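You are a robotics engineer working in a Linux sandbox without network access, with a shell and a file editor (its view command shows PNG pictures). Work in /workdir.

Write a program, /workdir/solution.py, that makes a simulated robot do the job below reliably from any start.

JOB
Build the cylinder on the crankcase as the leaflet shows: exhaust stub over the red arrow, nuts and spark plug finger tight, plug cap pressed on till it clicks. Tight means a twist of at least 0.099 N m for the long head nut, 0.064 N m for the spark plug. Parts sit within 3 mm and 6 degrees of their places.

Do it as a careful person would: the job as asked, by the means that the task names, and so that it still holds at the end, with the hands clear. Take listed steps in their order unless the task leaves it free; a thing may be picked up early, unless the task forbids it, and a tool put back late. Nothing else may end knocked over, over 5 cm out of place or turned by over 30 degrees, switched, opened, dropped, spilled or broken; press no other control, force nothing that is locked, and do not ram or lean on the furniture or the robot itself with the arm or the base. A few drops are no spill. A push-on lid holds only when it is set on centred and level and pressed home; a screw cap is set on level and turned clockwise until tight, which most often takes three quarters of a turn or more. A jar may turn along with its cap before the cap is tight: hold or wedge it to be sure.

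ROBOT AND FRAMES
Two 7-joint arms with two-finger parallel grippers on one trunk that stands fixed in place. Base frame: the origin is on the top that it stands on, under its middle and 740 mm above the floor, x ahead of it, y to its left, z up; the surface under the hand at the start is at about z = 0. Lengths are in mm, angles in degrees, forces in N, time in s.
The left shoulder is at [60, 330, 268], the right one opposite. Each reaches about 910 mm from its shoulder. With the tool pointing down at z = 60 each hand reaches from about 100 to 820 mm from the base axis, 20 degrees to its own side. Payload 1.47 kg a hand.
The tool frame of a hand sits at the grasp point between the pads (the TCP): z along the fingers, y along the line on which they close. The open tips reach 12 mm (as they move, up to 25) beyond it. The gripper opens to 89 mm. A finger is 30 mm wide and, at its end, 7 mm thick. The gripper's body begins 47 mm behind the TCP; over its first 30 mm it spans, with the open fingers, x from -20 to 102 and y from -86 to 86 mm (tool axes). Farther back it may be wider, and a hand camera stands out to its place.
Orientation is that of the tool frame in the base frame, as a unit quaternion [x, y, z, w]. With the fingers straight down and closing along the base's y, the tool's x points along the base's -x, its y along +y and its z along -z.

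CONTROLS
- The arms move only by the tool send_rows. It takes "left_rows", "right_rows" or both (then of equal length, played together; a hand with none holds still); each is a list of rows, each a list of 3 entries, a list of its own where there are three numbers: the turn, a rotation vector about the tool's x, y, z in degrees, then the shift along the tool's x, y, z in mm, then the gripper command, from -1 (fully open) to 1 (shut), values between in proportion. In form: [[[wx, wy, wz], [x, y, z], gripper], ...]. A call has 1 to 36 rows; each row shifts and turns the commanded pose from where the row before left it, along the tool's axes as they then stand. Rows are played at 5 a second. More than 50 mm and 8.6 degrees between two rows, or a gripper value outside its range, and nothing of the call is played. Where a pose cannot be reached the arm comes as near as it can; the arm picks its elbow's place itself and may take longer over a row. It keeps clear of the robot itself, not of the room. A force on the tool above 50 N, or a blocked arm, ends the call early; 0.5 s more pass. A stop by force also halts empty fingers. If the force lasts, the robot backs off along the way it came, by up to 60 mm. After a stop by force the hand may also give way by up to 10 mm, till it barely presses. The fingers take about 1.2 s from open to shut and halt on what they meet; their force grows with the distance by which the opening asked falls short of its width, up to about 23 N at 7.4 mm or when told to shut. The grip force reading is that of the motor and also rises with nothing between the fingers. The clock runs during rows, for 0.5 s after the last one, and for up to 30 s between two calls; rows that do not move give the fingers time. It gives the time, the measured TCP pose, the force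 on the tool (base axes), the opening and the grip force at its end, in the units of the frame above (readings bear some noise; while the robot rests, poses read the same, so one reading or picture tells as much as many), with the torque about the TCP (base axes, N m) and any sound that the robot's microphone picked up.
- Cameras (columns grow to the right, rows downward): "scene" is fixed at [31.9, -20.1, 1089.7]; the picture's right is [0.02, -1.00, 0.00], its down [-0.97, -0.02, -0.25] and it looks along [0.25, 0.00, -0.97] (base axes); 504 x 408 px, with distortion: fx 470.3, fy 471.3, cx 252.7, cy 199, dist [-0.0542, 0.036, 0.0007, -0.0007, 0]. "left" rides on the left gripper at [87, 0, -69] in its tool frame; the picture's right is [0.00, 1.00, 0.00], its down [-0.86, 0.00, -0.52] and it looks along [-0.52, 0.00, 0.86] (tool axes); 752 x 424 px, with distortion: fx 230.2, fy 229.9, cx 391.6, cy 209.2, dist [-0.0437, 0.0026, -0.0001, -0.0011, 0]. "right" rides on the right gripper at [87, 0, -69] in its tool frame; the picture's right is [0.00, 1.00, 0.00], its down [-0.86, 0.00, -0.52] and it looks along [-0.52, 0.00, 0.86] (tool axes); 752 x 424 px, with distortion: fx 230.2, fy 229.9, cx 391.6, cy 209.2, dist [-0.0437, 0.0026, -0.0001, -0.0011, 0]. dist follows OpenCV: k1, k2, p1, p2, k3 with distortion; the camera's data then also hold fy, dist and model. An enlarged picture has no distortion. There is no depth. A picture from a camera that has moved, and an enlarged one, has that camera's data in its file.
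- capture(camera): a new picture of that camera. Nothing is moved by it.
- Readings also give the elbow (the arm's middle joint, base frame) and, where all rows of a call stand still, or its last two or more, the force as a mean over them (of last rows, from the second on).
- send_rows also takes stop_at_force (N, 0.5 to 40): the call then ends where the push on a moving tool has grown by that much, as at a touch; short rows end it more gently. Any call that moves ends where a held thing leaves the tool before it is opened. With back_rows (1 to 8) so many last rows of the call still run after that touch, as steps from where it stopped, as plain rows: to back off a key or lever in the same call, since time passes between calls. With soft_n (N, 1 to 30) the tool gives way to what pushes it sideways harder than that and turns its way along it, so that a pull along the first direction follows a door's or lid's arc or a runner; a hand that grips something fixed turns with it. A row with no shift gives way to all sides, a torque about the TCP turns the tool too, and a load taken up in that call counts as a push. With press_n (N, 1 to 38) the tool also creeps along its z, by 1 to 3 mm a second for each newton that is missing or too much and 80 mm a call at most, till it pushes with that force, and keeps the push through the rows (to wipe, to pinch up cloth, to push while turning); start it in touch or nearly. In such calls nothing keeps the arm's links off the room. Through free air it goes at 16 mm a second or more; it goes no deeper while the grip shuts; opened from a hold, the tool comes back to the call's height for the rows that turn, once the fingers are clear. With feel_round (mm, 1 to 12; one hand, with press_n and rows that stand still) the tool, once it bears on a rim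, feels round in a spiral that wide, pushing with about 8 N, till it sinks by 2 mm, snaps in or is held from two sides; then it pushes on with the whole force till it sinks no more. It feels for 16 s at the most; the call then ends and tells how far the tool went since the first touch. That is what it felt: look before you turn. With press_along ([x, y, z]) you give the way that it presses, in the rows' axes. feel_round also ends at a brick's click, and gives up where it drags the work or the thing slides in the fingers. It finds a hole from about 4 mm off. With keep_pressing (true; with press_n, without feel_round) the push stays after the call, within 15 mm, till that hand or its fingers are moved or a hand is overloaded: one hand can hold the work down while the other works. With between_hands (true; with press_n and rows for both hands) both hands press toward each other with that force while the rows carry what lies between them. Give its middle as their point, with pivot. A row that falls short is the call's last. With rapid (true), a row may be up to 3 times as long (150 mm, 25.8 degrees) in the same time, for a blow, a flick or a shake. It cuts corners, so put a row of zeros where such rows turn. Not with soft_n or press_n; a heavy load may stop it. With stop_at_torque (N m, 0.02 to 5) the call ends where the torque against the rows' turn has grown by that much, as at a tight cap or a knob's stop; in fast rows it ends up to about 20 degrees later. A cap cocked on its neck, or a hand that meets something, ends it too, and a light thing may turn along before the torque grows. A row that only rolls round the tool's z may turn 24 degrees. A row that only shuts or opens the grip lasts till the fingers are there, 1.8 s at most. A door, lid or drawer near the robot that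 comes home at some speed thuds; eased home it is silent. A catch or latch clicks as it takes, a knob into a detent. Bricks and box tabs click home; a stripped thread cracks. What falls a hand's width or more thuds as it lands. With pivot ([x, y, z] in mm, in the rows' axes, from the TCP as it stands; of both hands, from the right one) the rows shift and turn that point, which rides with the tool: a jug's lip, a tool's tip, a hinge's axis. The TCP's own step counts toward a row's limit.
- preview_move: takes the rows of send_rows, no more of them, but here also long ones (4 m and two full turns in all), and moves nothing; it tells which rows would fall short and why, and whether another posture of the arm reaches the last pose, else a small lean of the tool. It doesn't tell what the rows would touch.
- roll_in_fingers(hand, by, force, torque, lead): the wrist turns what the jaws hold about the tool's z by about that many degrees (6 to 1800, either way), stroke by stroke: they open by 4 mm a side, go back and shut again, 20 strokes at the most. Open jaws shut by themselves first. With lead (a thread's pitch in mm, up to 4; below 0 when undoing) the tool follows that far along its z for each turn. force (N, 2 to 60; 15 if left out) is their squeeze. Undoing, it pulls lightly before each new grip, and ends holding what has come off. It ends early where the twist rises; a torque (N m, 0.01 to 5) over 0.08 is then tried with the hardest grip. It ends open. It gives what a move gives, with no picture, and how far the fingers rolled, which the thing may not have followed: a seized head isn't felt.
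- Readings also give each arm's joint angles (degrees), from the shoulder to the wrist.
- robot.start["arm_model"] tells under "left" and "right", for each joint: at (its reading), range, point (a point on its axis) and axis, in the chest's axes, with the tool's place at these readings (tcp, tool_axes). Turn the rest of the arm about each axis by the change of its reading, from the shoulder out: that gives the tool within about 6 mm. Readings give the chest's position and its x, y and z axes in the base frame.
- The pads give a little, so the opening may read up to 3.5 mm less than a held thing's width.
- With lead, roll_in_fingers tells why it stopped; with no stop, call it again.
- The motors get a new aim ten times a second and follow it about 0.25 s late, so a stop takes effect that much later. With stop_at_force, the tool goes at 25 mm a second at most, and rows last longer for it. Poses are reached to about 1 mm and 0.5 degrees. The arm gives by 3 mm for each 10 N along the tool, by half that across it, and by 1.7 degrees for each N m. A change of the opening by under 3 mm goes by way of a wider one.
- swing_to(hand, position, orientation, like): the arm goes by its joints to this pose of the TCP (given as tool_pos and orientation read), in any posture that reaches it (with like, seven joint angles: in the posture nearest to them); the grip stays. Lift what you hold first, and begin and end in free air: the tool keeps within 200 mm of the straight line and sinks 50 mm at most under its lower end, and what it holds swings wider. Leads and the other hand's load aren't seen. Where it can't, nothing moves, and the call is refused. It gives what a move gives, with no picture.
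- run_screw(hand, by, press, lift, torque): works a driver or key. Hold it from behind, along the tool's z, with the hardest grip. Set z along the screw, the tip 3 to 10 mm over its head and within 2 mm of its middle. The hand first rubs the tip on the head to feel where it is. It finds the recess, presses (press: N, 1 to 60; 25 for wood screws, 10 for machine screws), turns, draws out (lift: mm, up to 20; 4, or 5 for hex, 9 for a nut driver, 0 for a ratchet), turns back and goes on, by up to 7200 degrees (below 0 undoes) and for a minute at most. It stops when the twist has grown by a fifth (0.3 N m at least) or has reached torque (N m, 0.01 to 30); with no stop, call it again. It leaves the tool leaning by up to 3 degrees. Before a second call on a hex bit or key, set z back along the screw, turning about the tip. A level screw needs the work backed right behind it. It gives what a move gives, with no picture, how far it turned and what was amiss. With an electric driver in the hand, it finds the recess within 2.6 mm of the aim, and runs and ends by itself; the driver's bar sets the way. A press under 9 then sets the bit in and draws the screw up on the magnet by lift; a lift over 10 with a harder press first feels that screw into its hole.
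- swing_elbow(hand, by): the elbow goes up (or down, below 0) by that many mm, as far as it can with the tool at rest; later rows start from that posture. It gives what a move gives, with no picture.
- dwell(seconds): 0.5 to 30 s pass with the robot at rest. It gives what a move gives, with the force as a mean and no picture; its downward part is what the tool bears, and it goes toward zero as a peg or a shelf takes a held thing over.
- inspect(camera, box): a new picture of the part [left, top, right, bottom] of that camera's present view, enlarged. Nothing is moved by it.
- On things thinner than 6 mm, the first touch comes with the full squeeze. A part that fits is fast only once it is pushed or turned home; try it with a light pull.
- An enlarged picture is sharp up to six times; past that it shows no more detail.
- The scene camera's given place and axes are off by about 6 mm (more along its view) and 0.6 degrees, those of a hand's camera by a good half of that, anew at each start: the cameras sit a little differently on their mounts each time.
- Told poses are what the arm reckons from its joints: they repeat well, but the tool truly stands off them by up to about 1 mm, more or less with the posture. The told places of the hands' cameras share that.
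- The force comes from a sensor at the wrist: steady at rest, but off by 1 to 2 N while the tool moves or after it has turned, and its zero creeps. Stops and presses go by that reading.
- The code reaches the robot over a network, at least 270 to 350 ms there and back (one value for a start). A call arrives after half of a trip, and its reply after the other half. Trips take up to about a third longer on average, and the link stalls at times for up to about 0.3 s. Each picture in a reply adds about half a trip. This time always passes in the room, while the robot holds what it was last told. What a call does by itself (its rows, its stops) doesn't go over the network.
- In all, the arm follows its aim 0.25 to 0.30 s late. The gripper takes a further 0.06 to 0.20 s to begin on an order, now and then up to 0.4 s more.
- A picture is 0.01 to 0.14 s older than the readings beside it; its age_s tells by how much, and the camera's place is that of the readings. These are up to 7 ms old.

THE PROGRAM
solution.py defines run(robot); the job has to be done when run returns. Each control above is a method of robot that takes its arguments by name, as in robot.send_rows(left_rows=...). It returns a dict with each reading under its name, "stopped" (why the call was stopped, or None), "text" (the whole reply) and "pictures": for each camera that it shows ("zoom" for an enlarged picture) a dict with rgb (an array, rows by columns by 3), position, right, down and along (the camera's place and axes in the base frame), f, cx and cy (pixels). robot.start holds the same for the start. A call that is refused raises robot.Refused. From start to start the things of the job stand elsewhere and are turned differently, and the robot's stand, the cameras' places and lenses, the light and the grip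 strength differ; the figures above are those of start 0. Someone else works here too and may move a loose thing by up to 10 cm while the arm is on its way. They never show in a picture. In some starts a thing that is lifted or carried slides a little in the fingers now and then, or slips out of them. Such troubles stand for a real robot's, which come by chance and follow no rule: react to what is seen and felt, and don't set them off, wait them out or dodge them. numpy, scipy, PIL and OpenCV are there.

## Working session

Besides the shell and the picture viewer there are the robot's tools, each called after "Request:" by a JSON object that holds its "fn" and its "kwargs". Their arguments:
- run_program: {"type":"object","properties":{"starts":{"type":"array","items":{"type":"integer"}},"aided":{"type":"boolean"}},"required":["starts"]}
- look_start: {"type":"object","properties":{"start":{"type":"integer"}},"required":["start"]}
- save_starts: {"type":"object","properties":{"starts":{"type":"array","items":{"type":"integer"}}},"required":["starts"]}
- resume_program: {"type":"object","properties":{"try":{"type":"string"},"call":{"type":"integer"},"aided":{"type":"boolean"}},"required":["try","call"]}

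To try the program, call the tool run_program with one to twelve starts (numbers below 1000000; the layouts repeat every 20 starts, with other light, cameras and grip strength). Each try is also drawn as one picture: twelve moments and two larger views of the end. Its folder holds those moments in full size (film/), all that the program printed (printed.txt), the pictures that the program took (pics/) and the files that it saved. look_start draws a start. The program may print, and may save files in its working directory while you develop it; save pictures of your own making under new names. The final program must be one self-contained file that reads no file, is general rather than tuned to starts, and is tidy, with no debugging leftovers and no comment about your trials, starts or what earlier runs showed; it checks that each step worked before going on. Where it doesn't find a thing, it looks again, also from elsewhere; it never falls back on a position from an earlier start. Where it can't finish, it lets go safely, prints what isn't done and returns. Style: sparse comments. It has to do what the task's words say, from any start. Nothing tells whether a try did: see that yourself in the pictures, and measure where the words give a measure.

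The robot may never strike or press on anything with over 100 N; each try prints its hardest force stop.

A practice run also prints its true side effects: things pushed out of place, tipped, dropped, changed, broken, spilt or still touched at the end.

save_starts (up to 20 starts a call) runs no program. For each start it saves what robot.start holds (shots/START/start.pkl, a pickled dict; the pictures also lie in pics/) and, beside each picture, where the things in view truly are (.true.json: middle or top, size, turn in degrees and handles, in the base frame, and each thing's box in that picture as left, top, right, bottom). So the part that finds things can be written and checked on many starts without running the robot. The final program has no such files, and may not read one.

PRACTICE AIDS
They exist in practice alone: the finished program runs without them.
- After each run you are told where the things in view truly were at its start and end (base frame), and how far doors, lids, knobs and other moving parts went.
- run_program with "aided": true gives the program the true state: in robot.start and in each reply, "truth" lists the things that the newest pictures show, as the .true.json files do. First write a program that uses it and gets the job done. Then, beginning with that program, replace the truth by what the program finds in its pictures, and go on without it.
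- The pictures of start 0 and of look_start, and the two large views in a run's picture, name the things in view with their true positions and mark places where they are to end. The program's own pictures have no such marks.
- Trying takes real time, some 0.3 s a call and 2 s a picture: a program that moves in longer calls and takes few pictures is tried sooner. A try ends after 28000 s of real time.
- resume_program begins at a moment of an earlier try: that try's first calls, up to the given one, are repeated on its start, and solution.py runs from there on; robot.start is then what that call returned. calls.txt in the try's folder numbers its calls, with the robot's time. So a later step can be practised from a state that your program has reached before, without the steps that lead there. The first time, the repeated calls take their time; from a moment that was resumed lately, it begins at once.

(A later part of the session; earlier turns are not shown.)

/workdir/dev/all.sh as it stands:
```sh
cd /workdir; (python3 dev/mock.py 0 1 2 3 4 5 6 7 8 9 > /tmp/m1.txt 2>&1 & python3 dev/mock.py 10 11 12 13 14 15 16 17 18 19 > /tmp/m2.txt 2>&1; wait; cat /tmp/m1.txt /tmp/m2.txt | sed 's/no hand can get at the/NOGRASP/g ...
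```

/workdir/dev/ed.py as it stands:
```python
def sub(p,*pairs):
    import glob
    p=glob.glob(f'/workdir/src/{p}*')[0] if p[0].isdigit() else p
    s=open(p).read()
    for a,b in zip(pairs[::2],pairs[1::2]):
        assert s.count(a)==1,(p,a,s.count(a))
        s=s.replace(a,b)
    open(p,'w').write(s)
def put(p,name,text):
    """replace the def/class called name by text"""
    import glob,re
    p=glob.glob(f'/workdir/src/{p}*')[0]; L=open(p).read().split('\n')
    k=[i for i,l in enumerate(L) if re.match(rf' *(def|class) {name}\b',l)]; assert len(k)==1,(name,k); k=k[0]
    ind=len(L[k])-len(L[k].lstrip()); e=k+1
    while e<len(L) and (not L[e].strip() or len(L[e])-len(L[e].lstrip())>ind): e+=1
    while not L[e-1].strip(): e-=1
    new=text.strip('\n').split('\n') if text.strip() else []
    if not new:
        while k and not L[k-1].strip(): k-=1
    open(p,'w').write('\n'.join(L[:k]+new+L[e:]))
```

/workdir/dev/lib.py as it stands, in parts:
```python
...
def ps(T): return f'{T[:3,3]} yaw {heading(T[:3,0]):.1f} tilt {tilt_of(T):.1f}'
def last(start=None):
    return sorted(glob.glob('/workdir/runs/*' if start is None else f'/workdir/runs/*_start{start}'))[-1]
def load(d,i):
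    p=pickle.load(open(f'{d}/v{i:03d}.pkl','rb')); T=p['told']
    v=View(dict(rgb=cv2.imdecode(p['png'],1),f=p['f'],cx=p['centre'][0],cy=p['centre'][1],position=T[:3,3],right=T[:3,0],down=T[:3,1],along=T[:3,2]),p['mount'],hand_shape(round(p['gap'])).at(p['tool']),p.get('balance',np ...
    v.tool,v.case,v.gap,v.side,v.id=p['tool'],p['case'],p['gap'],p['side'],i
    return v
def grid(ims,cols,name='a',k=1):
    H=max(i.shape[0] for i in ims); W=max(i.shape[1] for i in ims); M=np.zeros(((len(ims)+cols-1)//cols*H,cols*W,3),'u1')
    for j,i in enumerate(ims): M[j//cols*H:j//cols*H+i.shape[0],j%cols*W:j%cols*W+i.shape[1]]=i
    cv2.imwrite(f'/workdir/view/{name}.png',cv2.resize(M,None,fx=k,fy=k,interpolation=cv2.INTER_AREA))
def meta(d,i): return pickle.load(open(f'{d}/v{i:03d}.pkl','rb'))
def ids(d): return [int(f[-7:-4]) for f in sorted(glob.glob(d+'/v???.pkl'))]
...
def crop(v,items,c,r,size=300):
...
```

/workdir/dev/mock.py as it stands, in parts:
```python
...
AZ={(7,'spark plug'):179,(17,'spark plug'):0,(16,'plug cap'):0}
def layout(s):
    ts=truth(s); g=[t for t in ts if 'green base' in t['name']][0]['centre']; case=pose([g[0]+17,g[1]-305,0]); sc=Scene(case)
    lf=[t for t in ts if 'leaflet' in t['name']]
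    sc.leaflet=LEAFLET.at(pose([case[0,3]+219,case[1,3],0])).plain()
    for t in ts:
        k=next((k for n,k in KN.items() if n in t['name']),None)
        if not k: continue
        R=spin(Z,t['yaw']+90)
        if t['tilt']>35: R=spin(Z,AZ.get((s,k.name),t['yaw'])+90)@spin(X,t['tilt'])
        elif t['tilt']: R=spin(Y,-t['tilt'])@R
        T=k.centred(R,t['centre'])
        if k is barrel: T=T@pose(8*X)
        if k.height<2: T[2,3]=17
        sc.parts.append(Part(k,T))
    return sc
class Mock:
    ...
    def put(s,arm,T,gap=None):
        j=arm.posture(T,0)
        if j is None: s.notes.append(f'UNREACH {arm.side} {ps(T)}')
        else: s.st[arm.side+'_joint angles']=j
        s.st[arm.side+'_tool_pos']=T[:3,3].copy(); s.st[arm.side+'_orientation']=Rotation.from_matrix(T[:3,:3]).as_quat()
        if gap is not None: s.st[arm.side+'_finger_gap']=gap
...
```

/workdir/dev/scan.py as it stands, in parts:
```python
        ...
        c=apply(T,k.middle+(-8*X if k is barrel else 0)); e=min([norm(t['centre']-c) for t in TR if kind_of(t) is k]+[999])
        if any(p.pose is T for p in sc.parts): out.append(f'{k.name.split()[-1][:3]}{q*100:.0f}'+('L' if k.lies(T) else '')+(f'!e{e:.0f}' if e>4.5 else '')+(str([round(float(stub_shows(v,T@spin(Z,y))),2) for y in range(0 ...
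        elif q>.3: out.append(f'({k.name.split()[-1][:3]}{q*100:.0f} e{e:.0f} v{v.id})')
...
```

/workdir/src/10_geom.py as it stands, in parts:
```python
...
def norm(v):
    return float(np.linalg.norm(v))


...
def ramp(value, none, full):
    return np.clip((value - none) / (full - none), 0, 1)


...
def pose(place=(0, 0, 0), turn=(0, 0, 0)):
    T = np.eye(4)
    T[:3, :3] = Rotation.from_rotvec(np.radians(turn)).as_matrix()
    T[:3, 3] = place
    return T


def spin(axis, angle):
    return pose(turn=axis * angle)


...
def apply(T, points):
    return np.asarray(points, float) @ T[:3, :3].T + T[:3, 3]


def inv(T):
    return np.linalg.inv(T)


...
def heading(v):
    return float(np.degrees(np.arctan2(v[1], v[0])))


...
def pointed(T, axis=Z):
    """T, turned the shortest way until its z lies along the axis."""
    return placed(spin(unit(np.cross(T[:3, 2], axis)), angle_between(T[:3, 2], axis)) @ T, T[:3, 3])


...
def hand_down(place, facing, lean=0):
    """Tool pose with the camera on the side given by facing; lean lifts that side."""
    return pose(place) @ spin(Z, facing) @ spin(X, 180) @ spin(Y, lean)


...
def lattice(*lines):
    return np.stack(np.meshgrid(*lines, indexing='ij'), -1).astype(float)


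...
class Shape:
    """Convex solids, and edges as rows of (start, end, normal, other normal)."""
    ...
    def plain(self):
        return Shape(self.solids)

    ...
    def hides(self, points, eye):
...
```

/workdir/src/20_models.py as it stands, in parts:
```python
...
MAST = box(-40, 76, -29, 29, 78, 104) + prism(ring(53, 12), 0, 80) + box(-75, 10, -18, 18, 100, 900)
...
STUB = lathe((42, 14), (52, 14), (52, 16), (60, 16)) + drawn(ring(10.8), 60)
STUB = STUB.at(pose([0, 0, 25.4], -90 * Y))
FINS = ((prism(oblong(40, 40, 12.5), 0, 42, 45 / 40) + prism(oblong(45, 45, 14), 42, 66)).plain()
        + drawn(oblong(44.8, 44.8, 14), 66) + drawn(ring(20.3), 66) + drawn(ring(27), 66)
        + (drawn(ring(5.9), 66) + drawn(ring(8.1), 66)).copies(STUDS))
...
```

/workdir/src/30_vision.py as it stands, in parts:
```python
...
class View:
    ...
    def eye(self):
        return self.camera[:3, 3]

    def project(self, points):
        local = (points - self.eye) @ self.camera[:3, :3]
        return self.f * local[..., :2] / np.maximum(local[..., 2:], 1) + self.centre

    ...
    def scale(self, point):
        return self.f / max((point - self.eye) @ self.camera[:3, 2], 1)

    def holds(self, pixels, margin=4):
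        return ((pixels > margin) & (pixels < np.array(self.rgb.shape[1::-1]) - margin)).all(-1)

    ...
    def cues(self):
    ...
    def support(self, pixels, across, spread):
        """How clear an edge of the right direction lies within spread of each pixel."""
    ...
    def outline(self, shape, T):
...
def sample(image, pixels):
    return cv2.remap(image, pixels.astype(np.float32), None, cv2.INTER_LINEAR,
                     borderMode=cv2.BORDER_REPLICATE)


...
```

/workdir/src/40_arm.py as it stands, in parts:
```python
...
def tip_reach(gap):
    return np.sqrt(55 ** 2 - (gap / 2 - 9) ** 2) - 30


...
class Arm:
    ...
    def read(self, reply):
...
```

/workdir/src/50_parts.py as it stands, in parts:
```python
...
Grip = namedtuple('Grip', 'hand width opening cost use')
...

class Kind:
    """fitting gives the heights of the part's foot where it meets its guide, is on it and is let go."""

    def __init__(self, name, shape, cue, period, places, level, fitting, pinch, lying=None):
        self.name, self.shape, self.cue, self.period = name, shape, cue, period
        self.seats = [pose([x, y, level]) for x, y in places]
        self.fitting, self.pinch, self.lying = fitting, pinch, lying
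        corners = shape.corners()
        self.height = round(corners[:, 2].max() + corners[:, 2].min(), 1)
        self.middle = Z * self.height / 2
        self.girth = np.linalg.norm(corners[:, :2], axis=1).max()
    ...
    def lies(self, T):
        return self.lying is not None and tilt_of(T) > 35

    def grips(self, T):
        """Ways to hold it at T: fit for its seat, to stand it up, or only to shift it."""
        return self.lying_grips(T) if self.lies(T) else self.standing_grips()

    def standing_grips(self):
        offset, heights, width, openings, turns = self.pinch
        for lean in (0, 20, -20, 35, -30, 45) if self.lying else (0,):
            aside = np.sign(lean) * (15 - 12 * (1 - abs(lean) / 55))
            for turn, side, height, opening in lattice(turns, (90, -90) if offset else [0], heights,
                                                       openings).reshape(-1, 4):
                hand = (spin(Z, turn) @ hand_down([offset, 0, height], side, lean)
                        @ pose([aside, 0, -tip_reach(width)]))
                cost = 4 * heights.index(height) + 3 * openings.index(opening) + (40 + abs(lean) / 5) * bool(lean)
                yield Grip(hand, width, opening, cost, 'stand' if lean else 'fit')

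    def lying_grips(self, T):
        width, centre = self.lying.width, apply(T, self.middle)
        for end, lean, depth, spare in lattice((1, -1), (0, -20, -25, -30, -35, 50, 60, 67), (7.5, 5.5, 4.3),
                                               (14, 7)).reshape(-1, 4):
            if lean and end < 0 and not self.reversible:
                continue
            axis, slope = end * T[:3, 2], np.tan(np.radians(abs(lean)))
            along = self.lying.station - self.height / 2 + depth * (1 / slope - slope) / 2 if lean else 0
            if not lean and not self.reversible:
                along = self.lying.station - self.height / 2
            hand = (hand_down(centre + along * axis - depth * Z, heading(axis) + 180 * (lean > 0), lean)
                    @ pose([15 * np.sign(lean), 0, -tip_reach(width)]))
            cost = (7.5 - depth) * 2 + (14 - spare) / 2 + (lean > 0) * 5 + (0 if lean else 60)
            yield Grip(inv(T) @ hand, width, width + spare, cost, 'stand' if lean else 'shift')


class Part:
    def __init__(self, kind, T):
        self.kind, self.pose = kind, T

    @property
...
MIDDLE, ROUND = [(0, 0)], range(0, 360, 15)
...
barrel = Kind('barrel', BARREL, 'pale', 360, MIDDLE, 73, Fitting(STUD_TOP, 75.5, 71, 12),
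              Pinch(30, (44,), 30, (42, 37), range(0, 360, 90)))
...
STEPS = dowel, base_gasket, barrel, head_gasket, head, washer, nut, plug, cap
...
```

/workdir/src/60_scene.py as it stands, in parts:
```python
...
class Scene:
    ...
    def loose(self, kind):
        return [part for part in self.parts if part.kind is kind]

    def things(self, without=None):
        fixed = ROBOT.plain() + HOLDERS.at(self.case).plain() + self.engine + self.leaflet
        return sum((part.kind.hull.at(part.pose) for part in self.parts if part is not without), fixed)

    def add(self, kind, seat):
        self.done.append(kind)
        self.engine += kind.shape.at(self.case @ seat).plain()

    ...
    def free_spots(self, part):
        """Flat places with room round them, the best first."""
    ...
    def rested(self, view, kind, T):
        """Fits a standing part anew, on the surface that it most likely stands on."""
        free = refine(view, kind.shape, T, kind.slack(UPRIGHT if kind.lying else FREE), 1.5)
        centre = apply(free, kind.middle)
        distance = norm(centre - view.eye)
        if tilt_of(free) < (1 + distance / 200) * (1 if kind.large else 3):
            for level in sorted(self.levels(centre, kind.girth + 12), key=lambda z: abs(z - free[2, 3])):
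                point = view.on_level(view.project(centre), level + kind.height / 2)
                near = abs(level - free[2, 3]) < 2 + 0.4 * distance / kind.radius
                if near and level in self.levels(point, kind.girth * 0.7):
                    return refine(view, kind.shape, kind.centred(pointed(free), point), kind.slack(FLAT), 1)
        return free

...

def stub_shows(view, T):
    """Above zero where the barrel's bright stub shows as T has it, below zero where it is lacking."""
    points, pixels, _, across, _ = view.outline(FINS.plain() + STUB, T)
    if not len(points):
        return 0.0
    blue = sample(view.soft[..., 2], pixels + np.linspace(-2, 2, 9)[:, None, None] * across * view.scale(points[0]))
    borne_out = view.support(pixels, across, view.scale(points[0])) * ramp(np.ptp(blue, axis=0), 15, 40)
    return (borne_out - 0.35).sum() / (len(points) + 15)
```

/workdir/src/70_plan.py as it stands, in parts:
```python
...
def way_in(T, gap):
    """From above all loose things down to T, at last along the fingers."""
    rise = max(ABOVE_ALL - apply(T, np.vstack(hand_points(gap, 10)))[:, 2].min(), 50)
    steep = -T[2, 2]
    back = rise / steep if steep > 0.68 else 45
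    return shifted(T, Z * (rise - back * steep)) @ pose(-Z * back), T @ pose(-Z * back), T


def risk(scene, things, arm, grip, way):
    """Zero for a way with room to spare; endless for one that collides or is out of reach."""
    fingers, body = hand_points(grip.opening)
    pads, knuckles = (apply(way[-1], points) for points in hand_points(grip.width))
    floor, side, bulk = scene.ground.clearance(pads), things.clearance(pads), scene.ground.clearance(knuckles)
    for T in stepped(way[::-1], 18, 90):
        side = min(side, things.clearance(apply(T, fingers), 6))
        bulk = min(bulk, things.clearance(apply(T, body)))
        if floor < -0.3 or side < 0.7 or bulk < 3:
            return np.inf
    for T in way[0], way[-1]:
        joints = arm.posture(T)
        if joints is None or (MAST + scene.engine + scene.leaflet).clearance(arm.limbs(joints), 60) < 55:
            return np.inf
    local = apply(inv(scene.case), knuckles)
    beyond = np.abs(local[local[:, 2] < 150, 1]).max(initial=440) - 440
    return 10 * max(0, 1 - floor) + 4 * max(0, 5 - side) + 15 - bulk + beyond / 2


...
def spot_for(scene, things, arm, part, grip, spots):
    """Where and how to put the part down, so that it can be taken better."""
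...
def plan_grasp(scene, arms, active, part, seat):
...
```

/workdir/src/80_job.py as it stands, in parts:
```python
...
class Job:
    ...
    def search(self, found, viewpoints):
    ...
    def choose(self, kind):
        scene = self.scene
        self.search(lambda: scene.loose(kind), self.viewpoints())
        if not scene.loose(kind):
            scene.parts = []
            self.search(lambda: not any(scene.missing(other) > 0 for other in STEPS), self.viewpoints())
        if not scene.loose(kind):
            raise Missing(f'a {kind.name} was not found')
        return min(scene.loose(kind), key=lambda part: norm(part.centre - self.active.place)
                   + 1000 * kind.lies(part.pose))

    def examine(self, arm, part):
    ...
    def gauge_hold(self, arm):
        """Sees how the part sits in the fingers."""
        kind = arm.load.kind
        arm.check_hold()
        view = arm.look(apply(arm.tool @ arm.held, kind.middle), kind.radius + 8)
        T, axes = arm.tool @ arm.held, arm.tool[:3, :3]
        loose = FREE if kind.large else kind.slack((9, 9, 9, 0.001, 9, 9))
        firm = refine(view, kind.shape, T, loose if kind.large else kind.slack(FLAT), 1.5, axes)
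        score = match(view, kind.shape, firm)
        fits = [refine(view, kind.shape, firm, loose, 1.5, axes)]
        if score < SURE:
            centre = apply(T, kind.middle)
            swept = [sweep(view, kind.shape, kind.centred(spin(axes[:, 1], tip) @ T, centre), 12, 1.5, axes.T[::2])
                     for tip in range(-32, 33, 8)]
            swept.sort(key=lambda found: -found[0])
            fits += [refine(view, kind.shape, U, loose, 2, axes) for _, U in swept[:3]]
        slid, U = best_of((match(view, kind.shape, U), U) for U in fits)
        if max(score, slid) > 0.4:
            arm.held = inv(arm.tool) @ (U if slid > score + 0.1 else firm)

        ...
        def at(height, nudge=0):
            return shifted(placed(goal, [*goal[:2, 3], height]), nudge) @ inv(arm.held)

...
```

```bash
cd /workdir && cat > dev/t7.py <<'E'
exec(open('/workdir/dev/lib.py').read())
MO=pickle.load(open('dev/mo0.pkl','rb'))|pickle.load(open('dev/mo1.pkl','rb'))
ims=[]; B=[]
for s in (20,21,23,27,28,34,36,37):
    d=last(s); case,_,parts=pickle.load(open(f'dev/scene{s%20}.pkl','rb')); T=dict(parts)['barrel']; c=apply(T,barrel.middle)
    for i in ids(d):
        m=meta(d,i)
        if m['case'] is not None and not m['wide'] and m['side']=='left':
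            v=load(d,i); v.camera=v.told@MO[d[9:],v.side][0]
            if v.holds(v.project(c),70*v.scale(c)): ims.append(crop(v,[],c,75,220)); B.append((s,i,v.camera,T)); break
    if s==34: print([(n,ps(T)) for n,T in parts if n=='dowel'])
pickle.dump(B,open('dev/barrels.pkl','wb'))
grid(ims,4)
E
python3 dev/t7.py
```

```text
[('dowel', '[ 461.09 -200.99   31.87] yaw 0.0 tilt 0.0'), ('dowel', '[ 416.45 -238.29   10.  ] yaw -0.0 tilt 0.0')]
```

View /workdir/view/a.png

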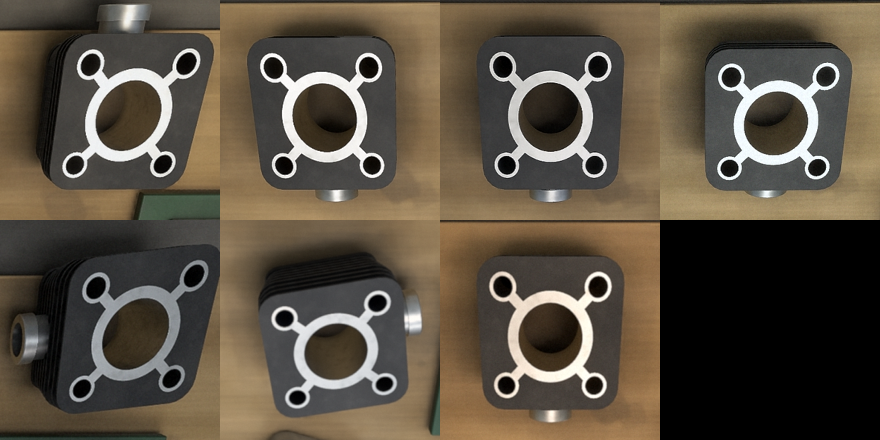

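```bash
cd /workdir && python3 - <<'E'
exec(open('dev/ed.py').read())
put('60','stub_shows','''
def stub_shows(view, T):
    """Above zero where the barrel's bright stub shows as T has it, below zero where it is lacking."""
    crown = apply(T, lattice(range(-59, -52), range(-6, 7, 2), [41]).reshape(-1, 3))
    shows = view.holds(view.project(crown)) & ~(FINS.at(T) + view.cover).hides(crown, view.eye)
    _, pixels, _, across, _ = view.outline(FINS.plain() + STUB, T)
    if not shows.any() or not len(pixels):
        return 0.0
    beside = crown[shows] + np.array([0, -28, 28])[:, None, None] * T[:3, 1]
    blue = sample(view.cues['paper'], view.project(beside)).mean(1)
    edged = ramp(view.support(pixels, across, view.scale(crown[0])).mean(), 0.15, 0.5)
    return (2 * ramp(blue[0] / blue[1:].max(), 1.15, 1.7) + edged - 1) * ramp(shows.mean(), 0, 0.5)
''')
sub('60','2 + 0.4 * distance','2 + 0.6 * distance')
sub('dev/mock.py','''def layout(s):
''','''def layout(s):
    if glob.glob(f'/workdir/dev/scene{s}.pkl'):
        case,lf,parts=pickle.load(open(f'/workdir/dev/scene{s}.pkl','rb')); sc=Scene(case); sc.leaflet=Shape(lf)
        sc.parts=[Part(next(k for k in STEPS if k.name==n),T) for n,T in parts]; return sc
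''')
E
python3 dev/scan.py 20 21 23 27 > /tmp/a & python3 dev/scan.py 28 34 36 37 >/tmp/b; wait; cat /tmp/a /tmp/b | grep -oE "^[0-9]+|bar[^]]*]|[a-z0-9]*!e[0-9]*|MISS.*" | tr '\n' ' '; python3 dev/mock.py 0 3 7 > /tmp/a &  python3 dev/mock.py 8 16 17; wait; cat /tmp/a
```

```text
20 bar87[2.0, -0.47, -0.29, -1.0] MISSING [] 21 bar88[1.95, -1.0, -0.4, -0.57] MISSING [] 23 bar90[2.0, -1.0, -0.66, -0.69] MISSING [] 27 bar95[2.0, -1.0, -0.95, -1.0] MISSING [] 28 bar94[2.0, -0.53, -1.0, -1.0] MISSING [] 34 bar88[2.0, -0.72, 0.0, -1.0] MISSING [] 36 bar74[1.57, -1.0, -1.0, 0.0] MISSING [] 37 bar94[2.0, -1.0, -0.89, -1.0] MISSING [] 8 sim 408 cpu 12 dowe:rstand19/59 dowe:r8 dowe:l9 gask:r22 barr:r1 gask:l1 head:l1 wash:l7 wash:l13 wash:l16 wash:l23 !!no hand can get at the nut !!no hand can get at the nut !!no hand can get at the nut !!no hand can get at the nut plug:l0 cap:l5 []
16 sim 907 cpu 17 dowe:rstand30/49 dowe:r8 dowe:lstand29/88 dowe:l9 gask:r23 barr:r3 gask:l1 head:r5 wash:r7 wash:l16 wash:l22 wash:l27 nut:l9 nut:l8 nut:rstand20/56 nut:r0 nut:r3 plug:r3 cap:rshift0/80 cap:rstand35/1 cap:r0 []
17 sim 703 cpu 12 dowe:r8 dowe:rstand30/67 dowe:r8 gask:r29 barr:r8 gask:l1 head:r11 wash:r0 wash:r0 wash:r0 wash:l17 nut:l0 nut:l1 nut:r0 nut:l31 !!no hand can get at the spark plug cap:l0 []
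0 sim 783 cpu 10 dowe:r8 dowe:r17 gask:r22 barr:r1 gask:l1 head:l0 wash:l3 wash:l9 wash:l21 wash:l24 nut:l5 nut:r0 nut:rstand35/36 nut:r2 nut:rstand35/20 nut:r0 plug:l1 cap:l7 []
3 sim 729 cpu 13 dowe:r8 dowe:r9 gask:l1 barr:l1 gask:l1 head:r16 wash:r4 wash:r4 wash:r0 wash:r2 nut:r6 nut:r1 nut:r0 nut:rstand30/26 nut:r0 plug:r3 cap:r2 []
7 sim 803 cpu 16 dowe:r19 dowe:l15 gask:r28 barr:r8 gask:l1 head:l2 wash:l0 wash:l3 wash:l10 wash:l17 nut:l9 nut:l11 nut:r0 nut:rstand24/27 nut:r6 plug:rstand35/11 plug:r9 cap:r7 []
```

```bash
cd /workdir && python3 - <<'E'
exec(open('dev/ed.py').read())
put('50','standing_grips','''
    def standing_grips(self):
        offset, heights, width, openings, turns = self.pinch
        for lean in (0, 20, -20, 35, -30, 45) if self.lying else (0, 10, -10, 20, -20):
            aside = np.sign(lean) * 3 + 0.22 * lean
            use = 'stand' if lean and self.lying else 'fit'
            for turn, side, height, opening in lattice(turns if use == 'fit' else ROUND, (90, -90) if offset else [0],
                                                       heights, openings).reshape(-1, 4):
                hand = (spin(Z, turn) @ hand_down([offset, 0, height], side, lean)
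                        @ pose([aside, 0, -tip_reach(width)]))
                cost = (4 * heights.index(height) + 3 * openings.index(opening) + 8 * (turn not in turns)
                        + (40 + abs(lean) / 5) * bool(lean))
                yield Grip(hand, width, opening, cost, use)
''')
sub('50','''        self.kind, self.pose = kind, T
''','''        self.kind, self.pose, self.tries = kind, T, 0
''')
sub('80','''        return min(scene.loose(kind), key=lambda part: norm(part.centre - self.active.place)
                   + 1000 * kind.lies(part.pose))
''','''        part = min(scene.loose(kind), key=lambda p: (p.tries, kind.lies(p.pose), norm(p.centre - self.active.place)))
        part.tries += 1
        return part
''','''arm.tool @ arm.held, arm.tool[:3, :3]''','''arm.tool @ arm.held, pointed(arm.tool, -Z)[:3, :3]''')
E
python3 dev/t8.py 17 plug 0 61 | grep '^r' | tail -12;  python3 dev/mock.py 1 8
```

```text
r -179 60 [  2.4   5.3  15.  -17.2 -66.3  -1.   -1. ] None inf 2.4
r -179 60 [  4.7   5.5  15.  -17.3 -66.2  -1.   -1. ] None inf 1.2
r -179 60 [  4.7   5.5  15.  -17.  -66.2  -1.   -1. ] None inf 1.2
r -179 60 [  6.1   5.6  15.  -17.1 -67.   -1.   -1. ] None inf 1.2
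r -179 60 [  6.1   5.6  15.  -16.9 -67.   -1.   -1. ] None inf 1.2
r -179 67 [  1.7   1.8   2.3 -24.9 -67.9  -1.   -1. ] None inf 1.1
r -179 67 [  1.7   1.8   2.3 -24.7 -67.9  -1.   -1. ] None inf 1.1
r -179 67 [  4.2   1.4   4.8 -25.3 -67.4  -1.   -1. ] None inf 1.1
r -179 67 [  4.2   1.4   4.8 -25.  -67.4  -1.   -1. ] None inf 1.1
r -179 67 [  5.7   1.2   6.3 -25.5 -67.8  -1.   -1. ] None inf 1.1
r -179 67 [  5.7   1.2   6.3 -25.2 -67.8  -1.   -1. ] None inf 1.1
r -179 0 [ 7.8 -3.  15.  -2.8 11.5 -1.  -1. ] [  19.   12.    0.  122.   -0.   46. -162.] inf 25.1
1 sim 787 cpu 15 dowe:r8 dowe:rstand20/49 dowe:r8 gask:l1 barr:l4 gask:l1 head:l1 wash:l9 wash:l16 wash:l23 wash:r42 nut:rstand19/44 nut:r2 nut:l11 nut:r1 nut:r2 plug:r3 cap:r0 []
8 sim 696 cpu 20 dowe:rstand19/59 dowe:r8 dowe:l9 gask:r22 barr:r1 gask:l1 head:l1 wash:l7 wash:l13 wash:l16 wash:l23 !!no hand can get at the nut nut:l12 nut:l1 nut:rstand20/56 nut:r0 plug:r3 cap:r6 []
```

```bash
cd /workdir && python3 dev/t8.py 17 plug 0 81 | grep '^r [-0-9]* 0 \|yaw'; python3 - <<'E'
import sys; sys.argv=['']
exec(open('/workdir/dev/mock.py').read())
print([ps(p.pose) for p in layout(8).loose(nut)])
E
python3 dev/t8.py 8 nut 1 58 | awk '$3>25' | python3 -c "
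import sys,re
L=[]
for l in sys.stdin:
    m=re.search(r'\[(.*?)\]',l)
    v=[float(x) for x in m[1].split()]
    if len(v)==7: L.append((min(v[:5]),l.strip()))
for _,l in sorted(L)[::-1][:14]: print(l)"
```

```text
[ 482.97 -167.95    4.76] yaw 97.5 tilt 74.8
r 1 0 [  3.6  10.3  15.   10.2 -33.9  99.   99. ] [ 20.  10.   0. 125.   0.  45.  19.] inf 26.1
r 1 0 [  3.6  10.3  15.   10.3 -33.9  99.   99. ] [ 20.  10.   0. 125.   0.  45.  19.] inf 26.1
r 1 0 [  5.6  10.3  15.   10.2 -33.   99.   99. ] [ 20.  10.   0. 125.   0.  45.  19.] inf 24.5
r 1 0 [  5.6  10.3  15.   10.3 -33.   99.   99. ] [ 20.  10.   0. 125.   0.  45.  19.] inf 24.5
r 1 0 [  6.8  10.3  15.   10.2 -32.4  99.   99. ] [ 20.  10.   0. 125.   0.  45.  19.] inf 27.4
r 1 0 [  6.8  10.3  15.   10.3 -32.4  99.   99. ] [ 20.  10.   0. 125.   0.  45.  19.] inf 27.4
r -179 0 [ 7.8 -3.  15.  -2.8 11.5 -1.  -1. ] [  19.   12.    0.  122.   -0.   46. -162.] inf 25.1
r -179 0 [ 7.8 -3.  15.  -3.  11.5 -1.  -1. ] [  19.   12.    0.  122.   -0.   46. -162.] inf 25.1
r -179 0 [ 9.8 -2.  15.  -1.8 12.5 -1.  -1. ] [  19.   12.    0.  122.   -0.   46. -162.] inf 25.2
r -179 0 [ 9.8 -2.  15.  -1.9 12.5 -1.  -1. ] [  19.   12.    0.  122.   -0.   46. -162.] inf 25.2
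r -179 0 [11.  -1.4 15.  -1.2 13.1 -1.  -1. ] [  19.   12.    0.  122.   -0.   46. -162.] inf 24.3
r -179 0 [11.  -1.4 15.  -1.3 13.1 -1.  -1. ] [  19.   12.    0.  122.   -0.   46. -162.] inf 24.3
['[125.72   6.5   -0.  ] yaw 20.5 tilt 0.0', '[429.68 -44.24  10.  ] yaw 18.6 tilt 0.0', '[ 271.32 -415.46   -0.  ] yaw 64.9 tilt 0.0', '[ 328.53 -182.92   10.  ] yaw 56.3 tilt 0.0']
[ 175.  118.  175.  181.  175.  178.  175.]]
r 79 45 [ 9.5 15.  15.  15.  15.  99.  99. ] [  17.   -5.    0.  151.   80.   39. -129.] 0.0 0.1
r 79 45 [ 9.5 15.  15.  15.  15.  99.  99. ] [  17.   -5.    0.  151.   79.   39. -129.] 0.0 0.1
l 79 45 [ 9.5 15.  15.  15.  15.  99.  99. ] [ 64.  64.   0.  42. -27. 110. 141.] 0.0 0.2
l 79 45 [ 9.5 15.  15.  15.  15.  99.  99. ] [ 64.  63.   0.  42. -27. 110. 141.] 0.0 0.2
r 79 35 [ 8.5 15.  15.  15.  15.  99.  99. ] [  26.   -4.    0.  148.   66.   30. -110.] 0.0 0.1
r 79 35 [ 8.5 15.  15.  15.  15.  99.  99. ] [  26.   -4.    0.  148.   66.   30. -110.] 0.0 0.1
l 79 35 [ 8.5 15.  15.  15.  15.  99.  99. ] [ 60.  46.   0.  70. -22.  92. 143.] 0.0 0.2
l 79 35 [ 8.5 15.  15.  15.  15.  99.  99. ] [ 60.  46.   0.  70. -22.  92. 143.] 0.0 0.2
r 139 30 [ 8.3 15.  15.  15.   9.4 99.  58.8] [ 55.  11.   0. 126. -38.  54. -58.] 5.6 0.1
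r 139 30 [ 8.3 15.  15.  15.   9.4 99.  58.8] [ 55.  10.   0. 126. -38.  54. -58.] 5.6 0.1
r 124 30 [ 8.3 15.  15.  15.  10.5 99.  75.6] [ 55.  17.   0. 116. -32.  63. -50.] 4.5 0.1
r 109 30 [ 8.3 15.  15.  15.  10.5 99.  98. ] [ 53.  23.   0. 107. -26.  71. -42.] 4.5 0.1
r -86 30 [ 8.3 15.  15.  15.  15.  99.  99. ] [ 24.   1.   0. 140.  49.  39.  71.] 0.0 2.1
```

```bash
cd /workdir && python3 - <<'E'
exec(open('dev/ed.py').read())
put('50','lying_grips','''
    def lying_grips(self, T):
        width, station = self.lying.width, self.lying.station - self.height / 2
        for end, depth, spare in lattice((1, -1), (7.5, 5.5, 4.3), (14, 7)).reshape(-1, 3):
            axis, below = end * T[:3, 2], apply(T, self.middle) - depth * Z
            cost = (7.5 - depth) * 2 + (14 - spare) / 2
            uses = [('shift', lean) for lean in (0, 18, -18, 35)]
            if end > 0 or self.reversible:
                uses += [('stand', lean) for lean in (-20, -25, -30, -35, 50, 60, 67)]
            for use, lean in uses:
                along = station * (use == 'stand' if self.reversible else end)
                along += depth / np.tan(np.radians(2 * abs(lean))) if lean else 0
                hand = pinching(below + along * axis, heading(axis) + 180 * (lean > 0), lean, width, 15)
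                yield Grip(inv(T) @ hand, width, width + spare, cost + 5 * (lean > 0) + 60 * (use == 'shift'), use)
            for lean in (0, 20, -20, 35) if abs(axis[2]) < 0.2 else ():
                hand = pinching(below, heading(axis) + 90, lean, self.height)
                yield Grip(inv(T) @ hand, self.height, self.height + spare, cost + 65 + abs(lean) / 5, 'shift')
''')
sub('50','''            aside = np.sign(lean) * 3 + 0.22 * lean
''','','''                hand = (spin(Z, turn) @ hand_down([offset, 0, height], side, lean)
                        @ pose([aside, 0, -tip_reach(width)]))
''','''                hand = spin(Z, turn) @ pinching([offset, 0, height], side, lean, width)
''','''

class Kind:''','''

def pinching(point, facing, lean, width, aside=None):
    """The tool pose with the fingertips at the point; leaning pads hold nearer their low corner."""
    aside = np.sign(lean) * (aside or 3 + 0.22 * abs(lean))
    return hand_down(point, facing, lean) @ pose([aside, 0, -tip_reach(width)])


class Kind:''')
E
cat > dev/t9.py <<'E'
import sys; A=sys.argv; sys.argv=A[:1]
exec(open('/workdir/dev/mock.py').read())
n=int(A[1]); r=Mock(n); j=r.job=Job(r); sc=j.scene=layout(n); k=eval(A[2])
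for a in j.arms: a.case=sc.case
for kk in STEPS[:STEPS.index(k)]:
    sc.parts=[p for p in sc.parts if p.kind is not kk]; [sc.add(kk,s) for s in kk.seats]
for p in sc.loose(k):
    t=time.time()
    try: pl=plan_grasp(sc,j.arms,j.arms[1],p,k.seats[0]); print(ps(p.pose),pl.arm.side,pl.grip.use,pl.cost,ps(pl.way[-1]),time.time()-t)
    except Trouble as e: print(ps(p.pose),e,sc.free_spots(p))
E
python3 dev/t9.py 8 nut; python3 dev/t9.py 17 plug
```

```text
[125.72   6.5   -0.  ] yaw 20.5 tilt 0.0 no hand can get at the nut [array([294.85, 141.07,  10.  ]), array([365.02, 111.46,  10.  ]), array([329.52, 201.27,  10.  ]), array([366.02, -68.54,  10.  ]), array([399.69, 171.65,  10.  ]), array([399.35, 231.65,  10.  ]), array([ 401.52, -158.34,   10.  ]), array([363.69, 351.46,  10.  ]), array([ 402.68, -368.34,   10.  ]), array([295.19,  81.07,  10.  ])]
[429.68 -44.24  10.  ] yaw 18.6 tilt 0.0 right fit 1.7021743899134436 [429.68 -44.24  40.94] yaw 138.6 tilt 180.0 0.29136204719543457
[ 271.32 -415.46   -0.  ] yaw 64.9 tilt 0.0 right stand 46.83861716951285 [ 271.99 -414.03   31.97] yaw 64.9 tilt 160.0 0.601083517074585
[ 328.53 -182.92   10.  ] yaw 56.3 tilt 0.0 right fit 6.077174531217373 [ 328.53 -182.92   45.94] yaw 116.3 tilt 180.0 0.3218803405761719
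[ 482.97 -167.95    4.76] yaw 97.5 tilt 74.8 right shift 69.67102094812553 [ 506.13 -167.56   28.52] yaw -179.0 tilt 180.0 0.2563893795013428
```

```bash
cd /workdir && cat >> dev/t9.py <<'E'
if len(A)>3:
    p=sc.loose(k)[int(A[3])]; th=sc.things(p); c=0
    for g in k.grips(p.pose):
        for a in j.arms:
            T=p.pose@g.hand; q=risk(sc,th,a,g,way_in(T,g.opening))
            if q<99 and c<5: c+=1; print(a.side,ps(T),q,spot_for(sc,th,a,p,g,sc.free_spots(p))[0])
E
python3 dev/t9.py 8 nut 0 | tail -n +5; python3 dev/t8.py 8 nut 0 58 | awk '$3>25' | python3 -c "
import sys,re
L=[]
for l in sys.stdin:
    m=re.search(r'\[(.*?)\]',l)
    v=[float(x) for x in m[1].split()]
    if len(v)==7: L.append((min(v[:5]),l.strip()))
for _,l in sorted(L)[::-1][1:14]: print(l)"
```

```text
r -99 45 [ 9.5 15.  15.  15.   9.  -1.  -1. ] None inf 5.6
r -99 45 [ 9.5 15.  15.  15.   9.  -1.  -1. ] None inf 5.6
l -99 45 [ 9.5 15.  15.  15.   9.  -1.  -1. ] None inf 2.0
l -99 45 [ 9.5 15.  15.  15.   9.  -1.  -1. ] None inf 2.0
r -99 45 [ 4.5 15.  15.  15.   9.  -1.  -1. ] None inf 5.6
r -99 45 [ 4.5 15.  15.  15.   9.  -1.  -1. ] None inf 5.6
l -99 45 [ 4.5 15.  15.  15.   9.  -1.  -1. ] None inf 2.0
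l -99 45 [ 4.5 15.  15.  15.   9.  -1.  -1. ] None inf 2.0
r -114 45 [ 4.5 15.  15.  15.   3.9 -1.  -1. ] [  73.   38.    0.   85.    5.  102. -174.] inf 0.9
l -114 45 [ 4.5 15.  15.  15.   3.9 -1.  73.8] [  38.  -41.    0.  179.   63.   51. -123.] inf 2.6
r -114 35 [ 3.5 15.  15.  15.   3.2 -1.  -1. ] [  74.   24.    0.  105.    5.   86. -173.] inf 1.0
l -114 35 [ 3.5 15.  15.  15.   3.2 -1.  75. ] [  56.  -41.    0.  177.   55.   36. -102.] inf 0.9
r 66 30 [ 3.3 15.  15.  15.   2.3 99.  63.4] [ 74.  18.   0. 113.   5.  79.   7.] inf 0.1
```

```bash
cd /workdir && cat > dev/top.py <<'E'
import sys,re
L=set()
for l in sys.stdin:
    m=re.search(r'^[lr] .*?\[(.*?)\]',l)
    if not m: continue
    v=[float(x) for x in m[1].split()]
    if min(v[5:])>0: L.add((min(v[0]+3,v[1]+2,v[3]+2,v[2],v[4]),l.strip()))
for _,l in sorted(L)[::-1][:12]: print(l)
E
python3 dev/t8.py 8 nut 0 70 | python3 dev/top.py; cat > dev/t7.py <<'E'
exec(open('/workdir/dev/lib.py').read())
d=last(28); ims=[]
for i in (5,21): v=load(d,i); ims.append(crop(v,[(MAST,np.eye(4))],[60,0,60],130,400))
for s in (5,18): ims.append(cv2.resize(cv2.imread(f'shots/{s}/pics/000_scene.png'),(500,400)))
grid(ims,4,k=.8)
E
python3 dev/t7.py
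```

```text
r 66 30 [ 3.3 15.  15.  15.   2.3 99.  63.4] [ 74.  18.   0. 113.   5.  79.   7.] inf 0.1
l 66 30 [ 3.3 15.  15.  15.   2.3 31.5 63.4] [ 62. -38.   0. 175.  48.  32.  89.] inf 0.2
r 81 30 [ 8.3 15.  15.  15.   0.3 98.3 80.5] [ 79.  18.   0. 113.  -1.  80.  -1.] inf 0.1
r 81 30 [ 3.3 15.  15.  15.   0.3 98.8 80.5] [ 79.  18.   0. 112.  -1.  80.  -1.] inf 0.1
r 81 30 [ 3.3 15.  15.  15.   0.3 98.7 80.5] [ 79.  18.   0. 112.  -1.  80.  -1.] inf 0.1
r 66 30 [ 3.3 15.  15.  15.   0.2 99.  63.4] [ 74.  18.   0. 113.   5.  79.   7.] inf 0.1
l 66 30 [ 3.3 15.  15.  15.   0.2 31.4 63.4] [ 62. -38.   0. 175.  48.  32.  89.] inf 0.2
r 66 30 [ 8.3 15.  15.  15.  -0.2 99.  63.4] [ 75.  17.   0. 113.   5.  79.   7.] inf 0.1
l 66 30 [ 8.3 15.  15.  15.  -0.2 31.6 63.4] [ 63. -37.   0. 175.  48.  32.  89.] inf 0.2
r 66 30 [ 8.3 15.  15.  15.  -1.2 99.  63.4] [ 75.  17.   0. 113.   5.  79.   7.] inf 0.1
l 66 30 [ 8.3 15.  15.  15.  -1.2 31.6 63.4] [ 63. -37.   0. 175.  48.  32.  89.] inf 0.2
r 81 20 [ 8.4 15.  15.  15.  -1.7 99.  71. ] [ 79.   6.   0. 127.  -0.  67.  -1.] inf 0.1
```

View /workdir/view/a.png

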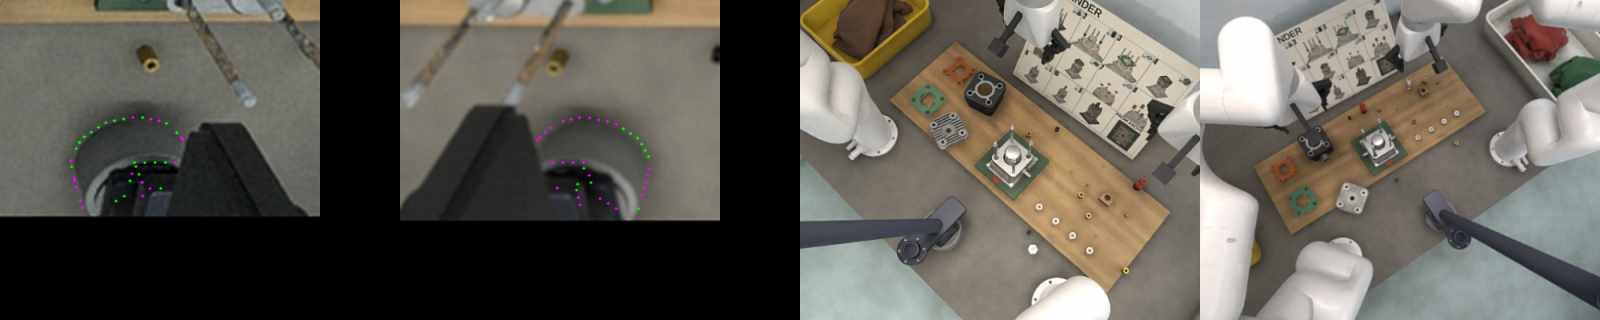

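```bash
cd /workdir && python3 - <<'E'
exec(open('dev/ed.py').read())
sub('50','(0, 20, -20, 35, -30, 45)','(0, 20, -20, -30, 35, -37, 45)')
sub('70','bulk < 3','bulk < 2')
E
python3 dev/mock.py 8 | grep nut
```

```text
nut left stand 71 [127.44  10.28  32.4 ] yaw 65.5 tilt 150.0 -> [295.93 145.09  42.3 ] yaw 75.0 tilt 150.0 roll 126 89 t=309
nut left fit 0 [294.85 141.07  40.94] yaw 30.0 tilt 180.0 -> [221.53  19.66 196.54] yaw 0.3 tilt 180.0 roll 69 63 t=333
nut left fit 1 [429.68 -44.24  40.94] yaw -101.4 tilt 180.0 -> [279.85 -38.01 196.54] yaw -74.7 tilt 180.0 roll -56 -16 t=416
nut left fit 14 [ 328.53 -182.92   45.94] yaw 176.3 tilt 180.0 -> [279.53  19.99 201.54] yaw -74.7 tilt 180.0 roll -121 -20 t=498
nut right stand 56 [ 272.89 -415.32   31.97] yaw 4.9 tilt 160.0 -> [ 404.05 -367.55   41.87] yaw 30.0 tilt 160.0 roll 20 29 t=600
nut right fit 0 [ 402.68 -368.34   40.94] yaw 30.0 tilt 180.0 -> [221.85 -38.34 196.54] yaw 90.3 tilt 180.0 roll 36 29 t=622
8 sim 803 cpu 23 dowe:rstand19/59 dowe:r8 dowe:l9 gask:r22 barr:r1 gask:l1 head:l1 wash:l7 wash:l13 wash:l16 wash:l23 nut:lstand30/71 nut:l0 nut:l1 nut:l14 nut:rstand20/56 nut:r0 plug:r3 cap:r6 []
```

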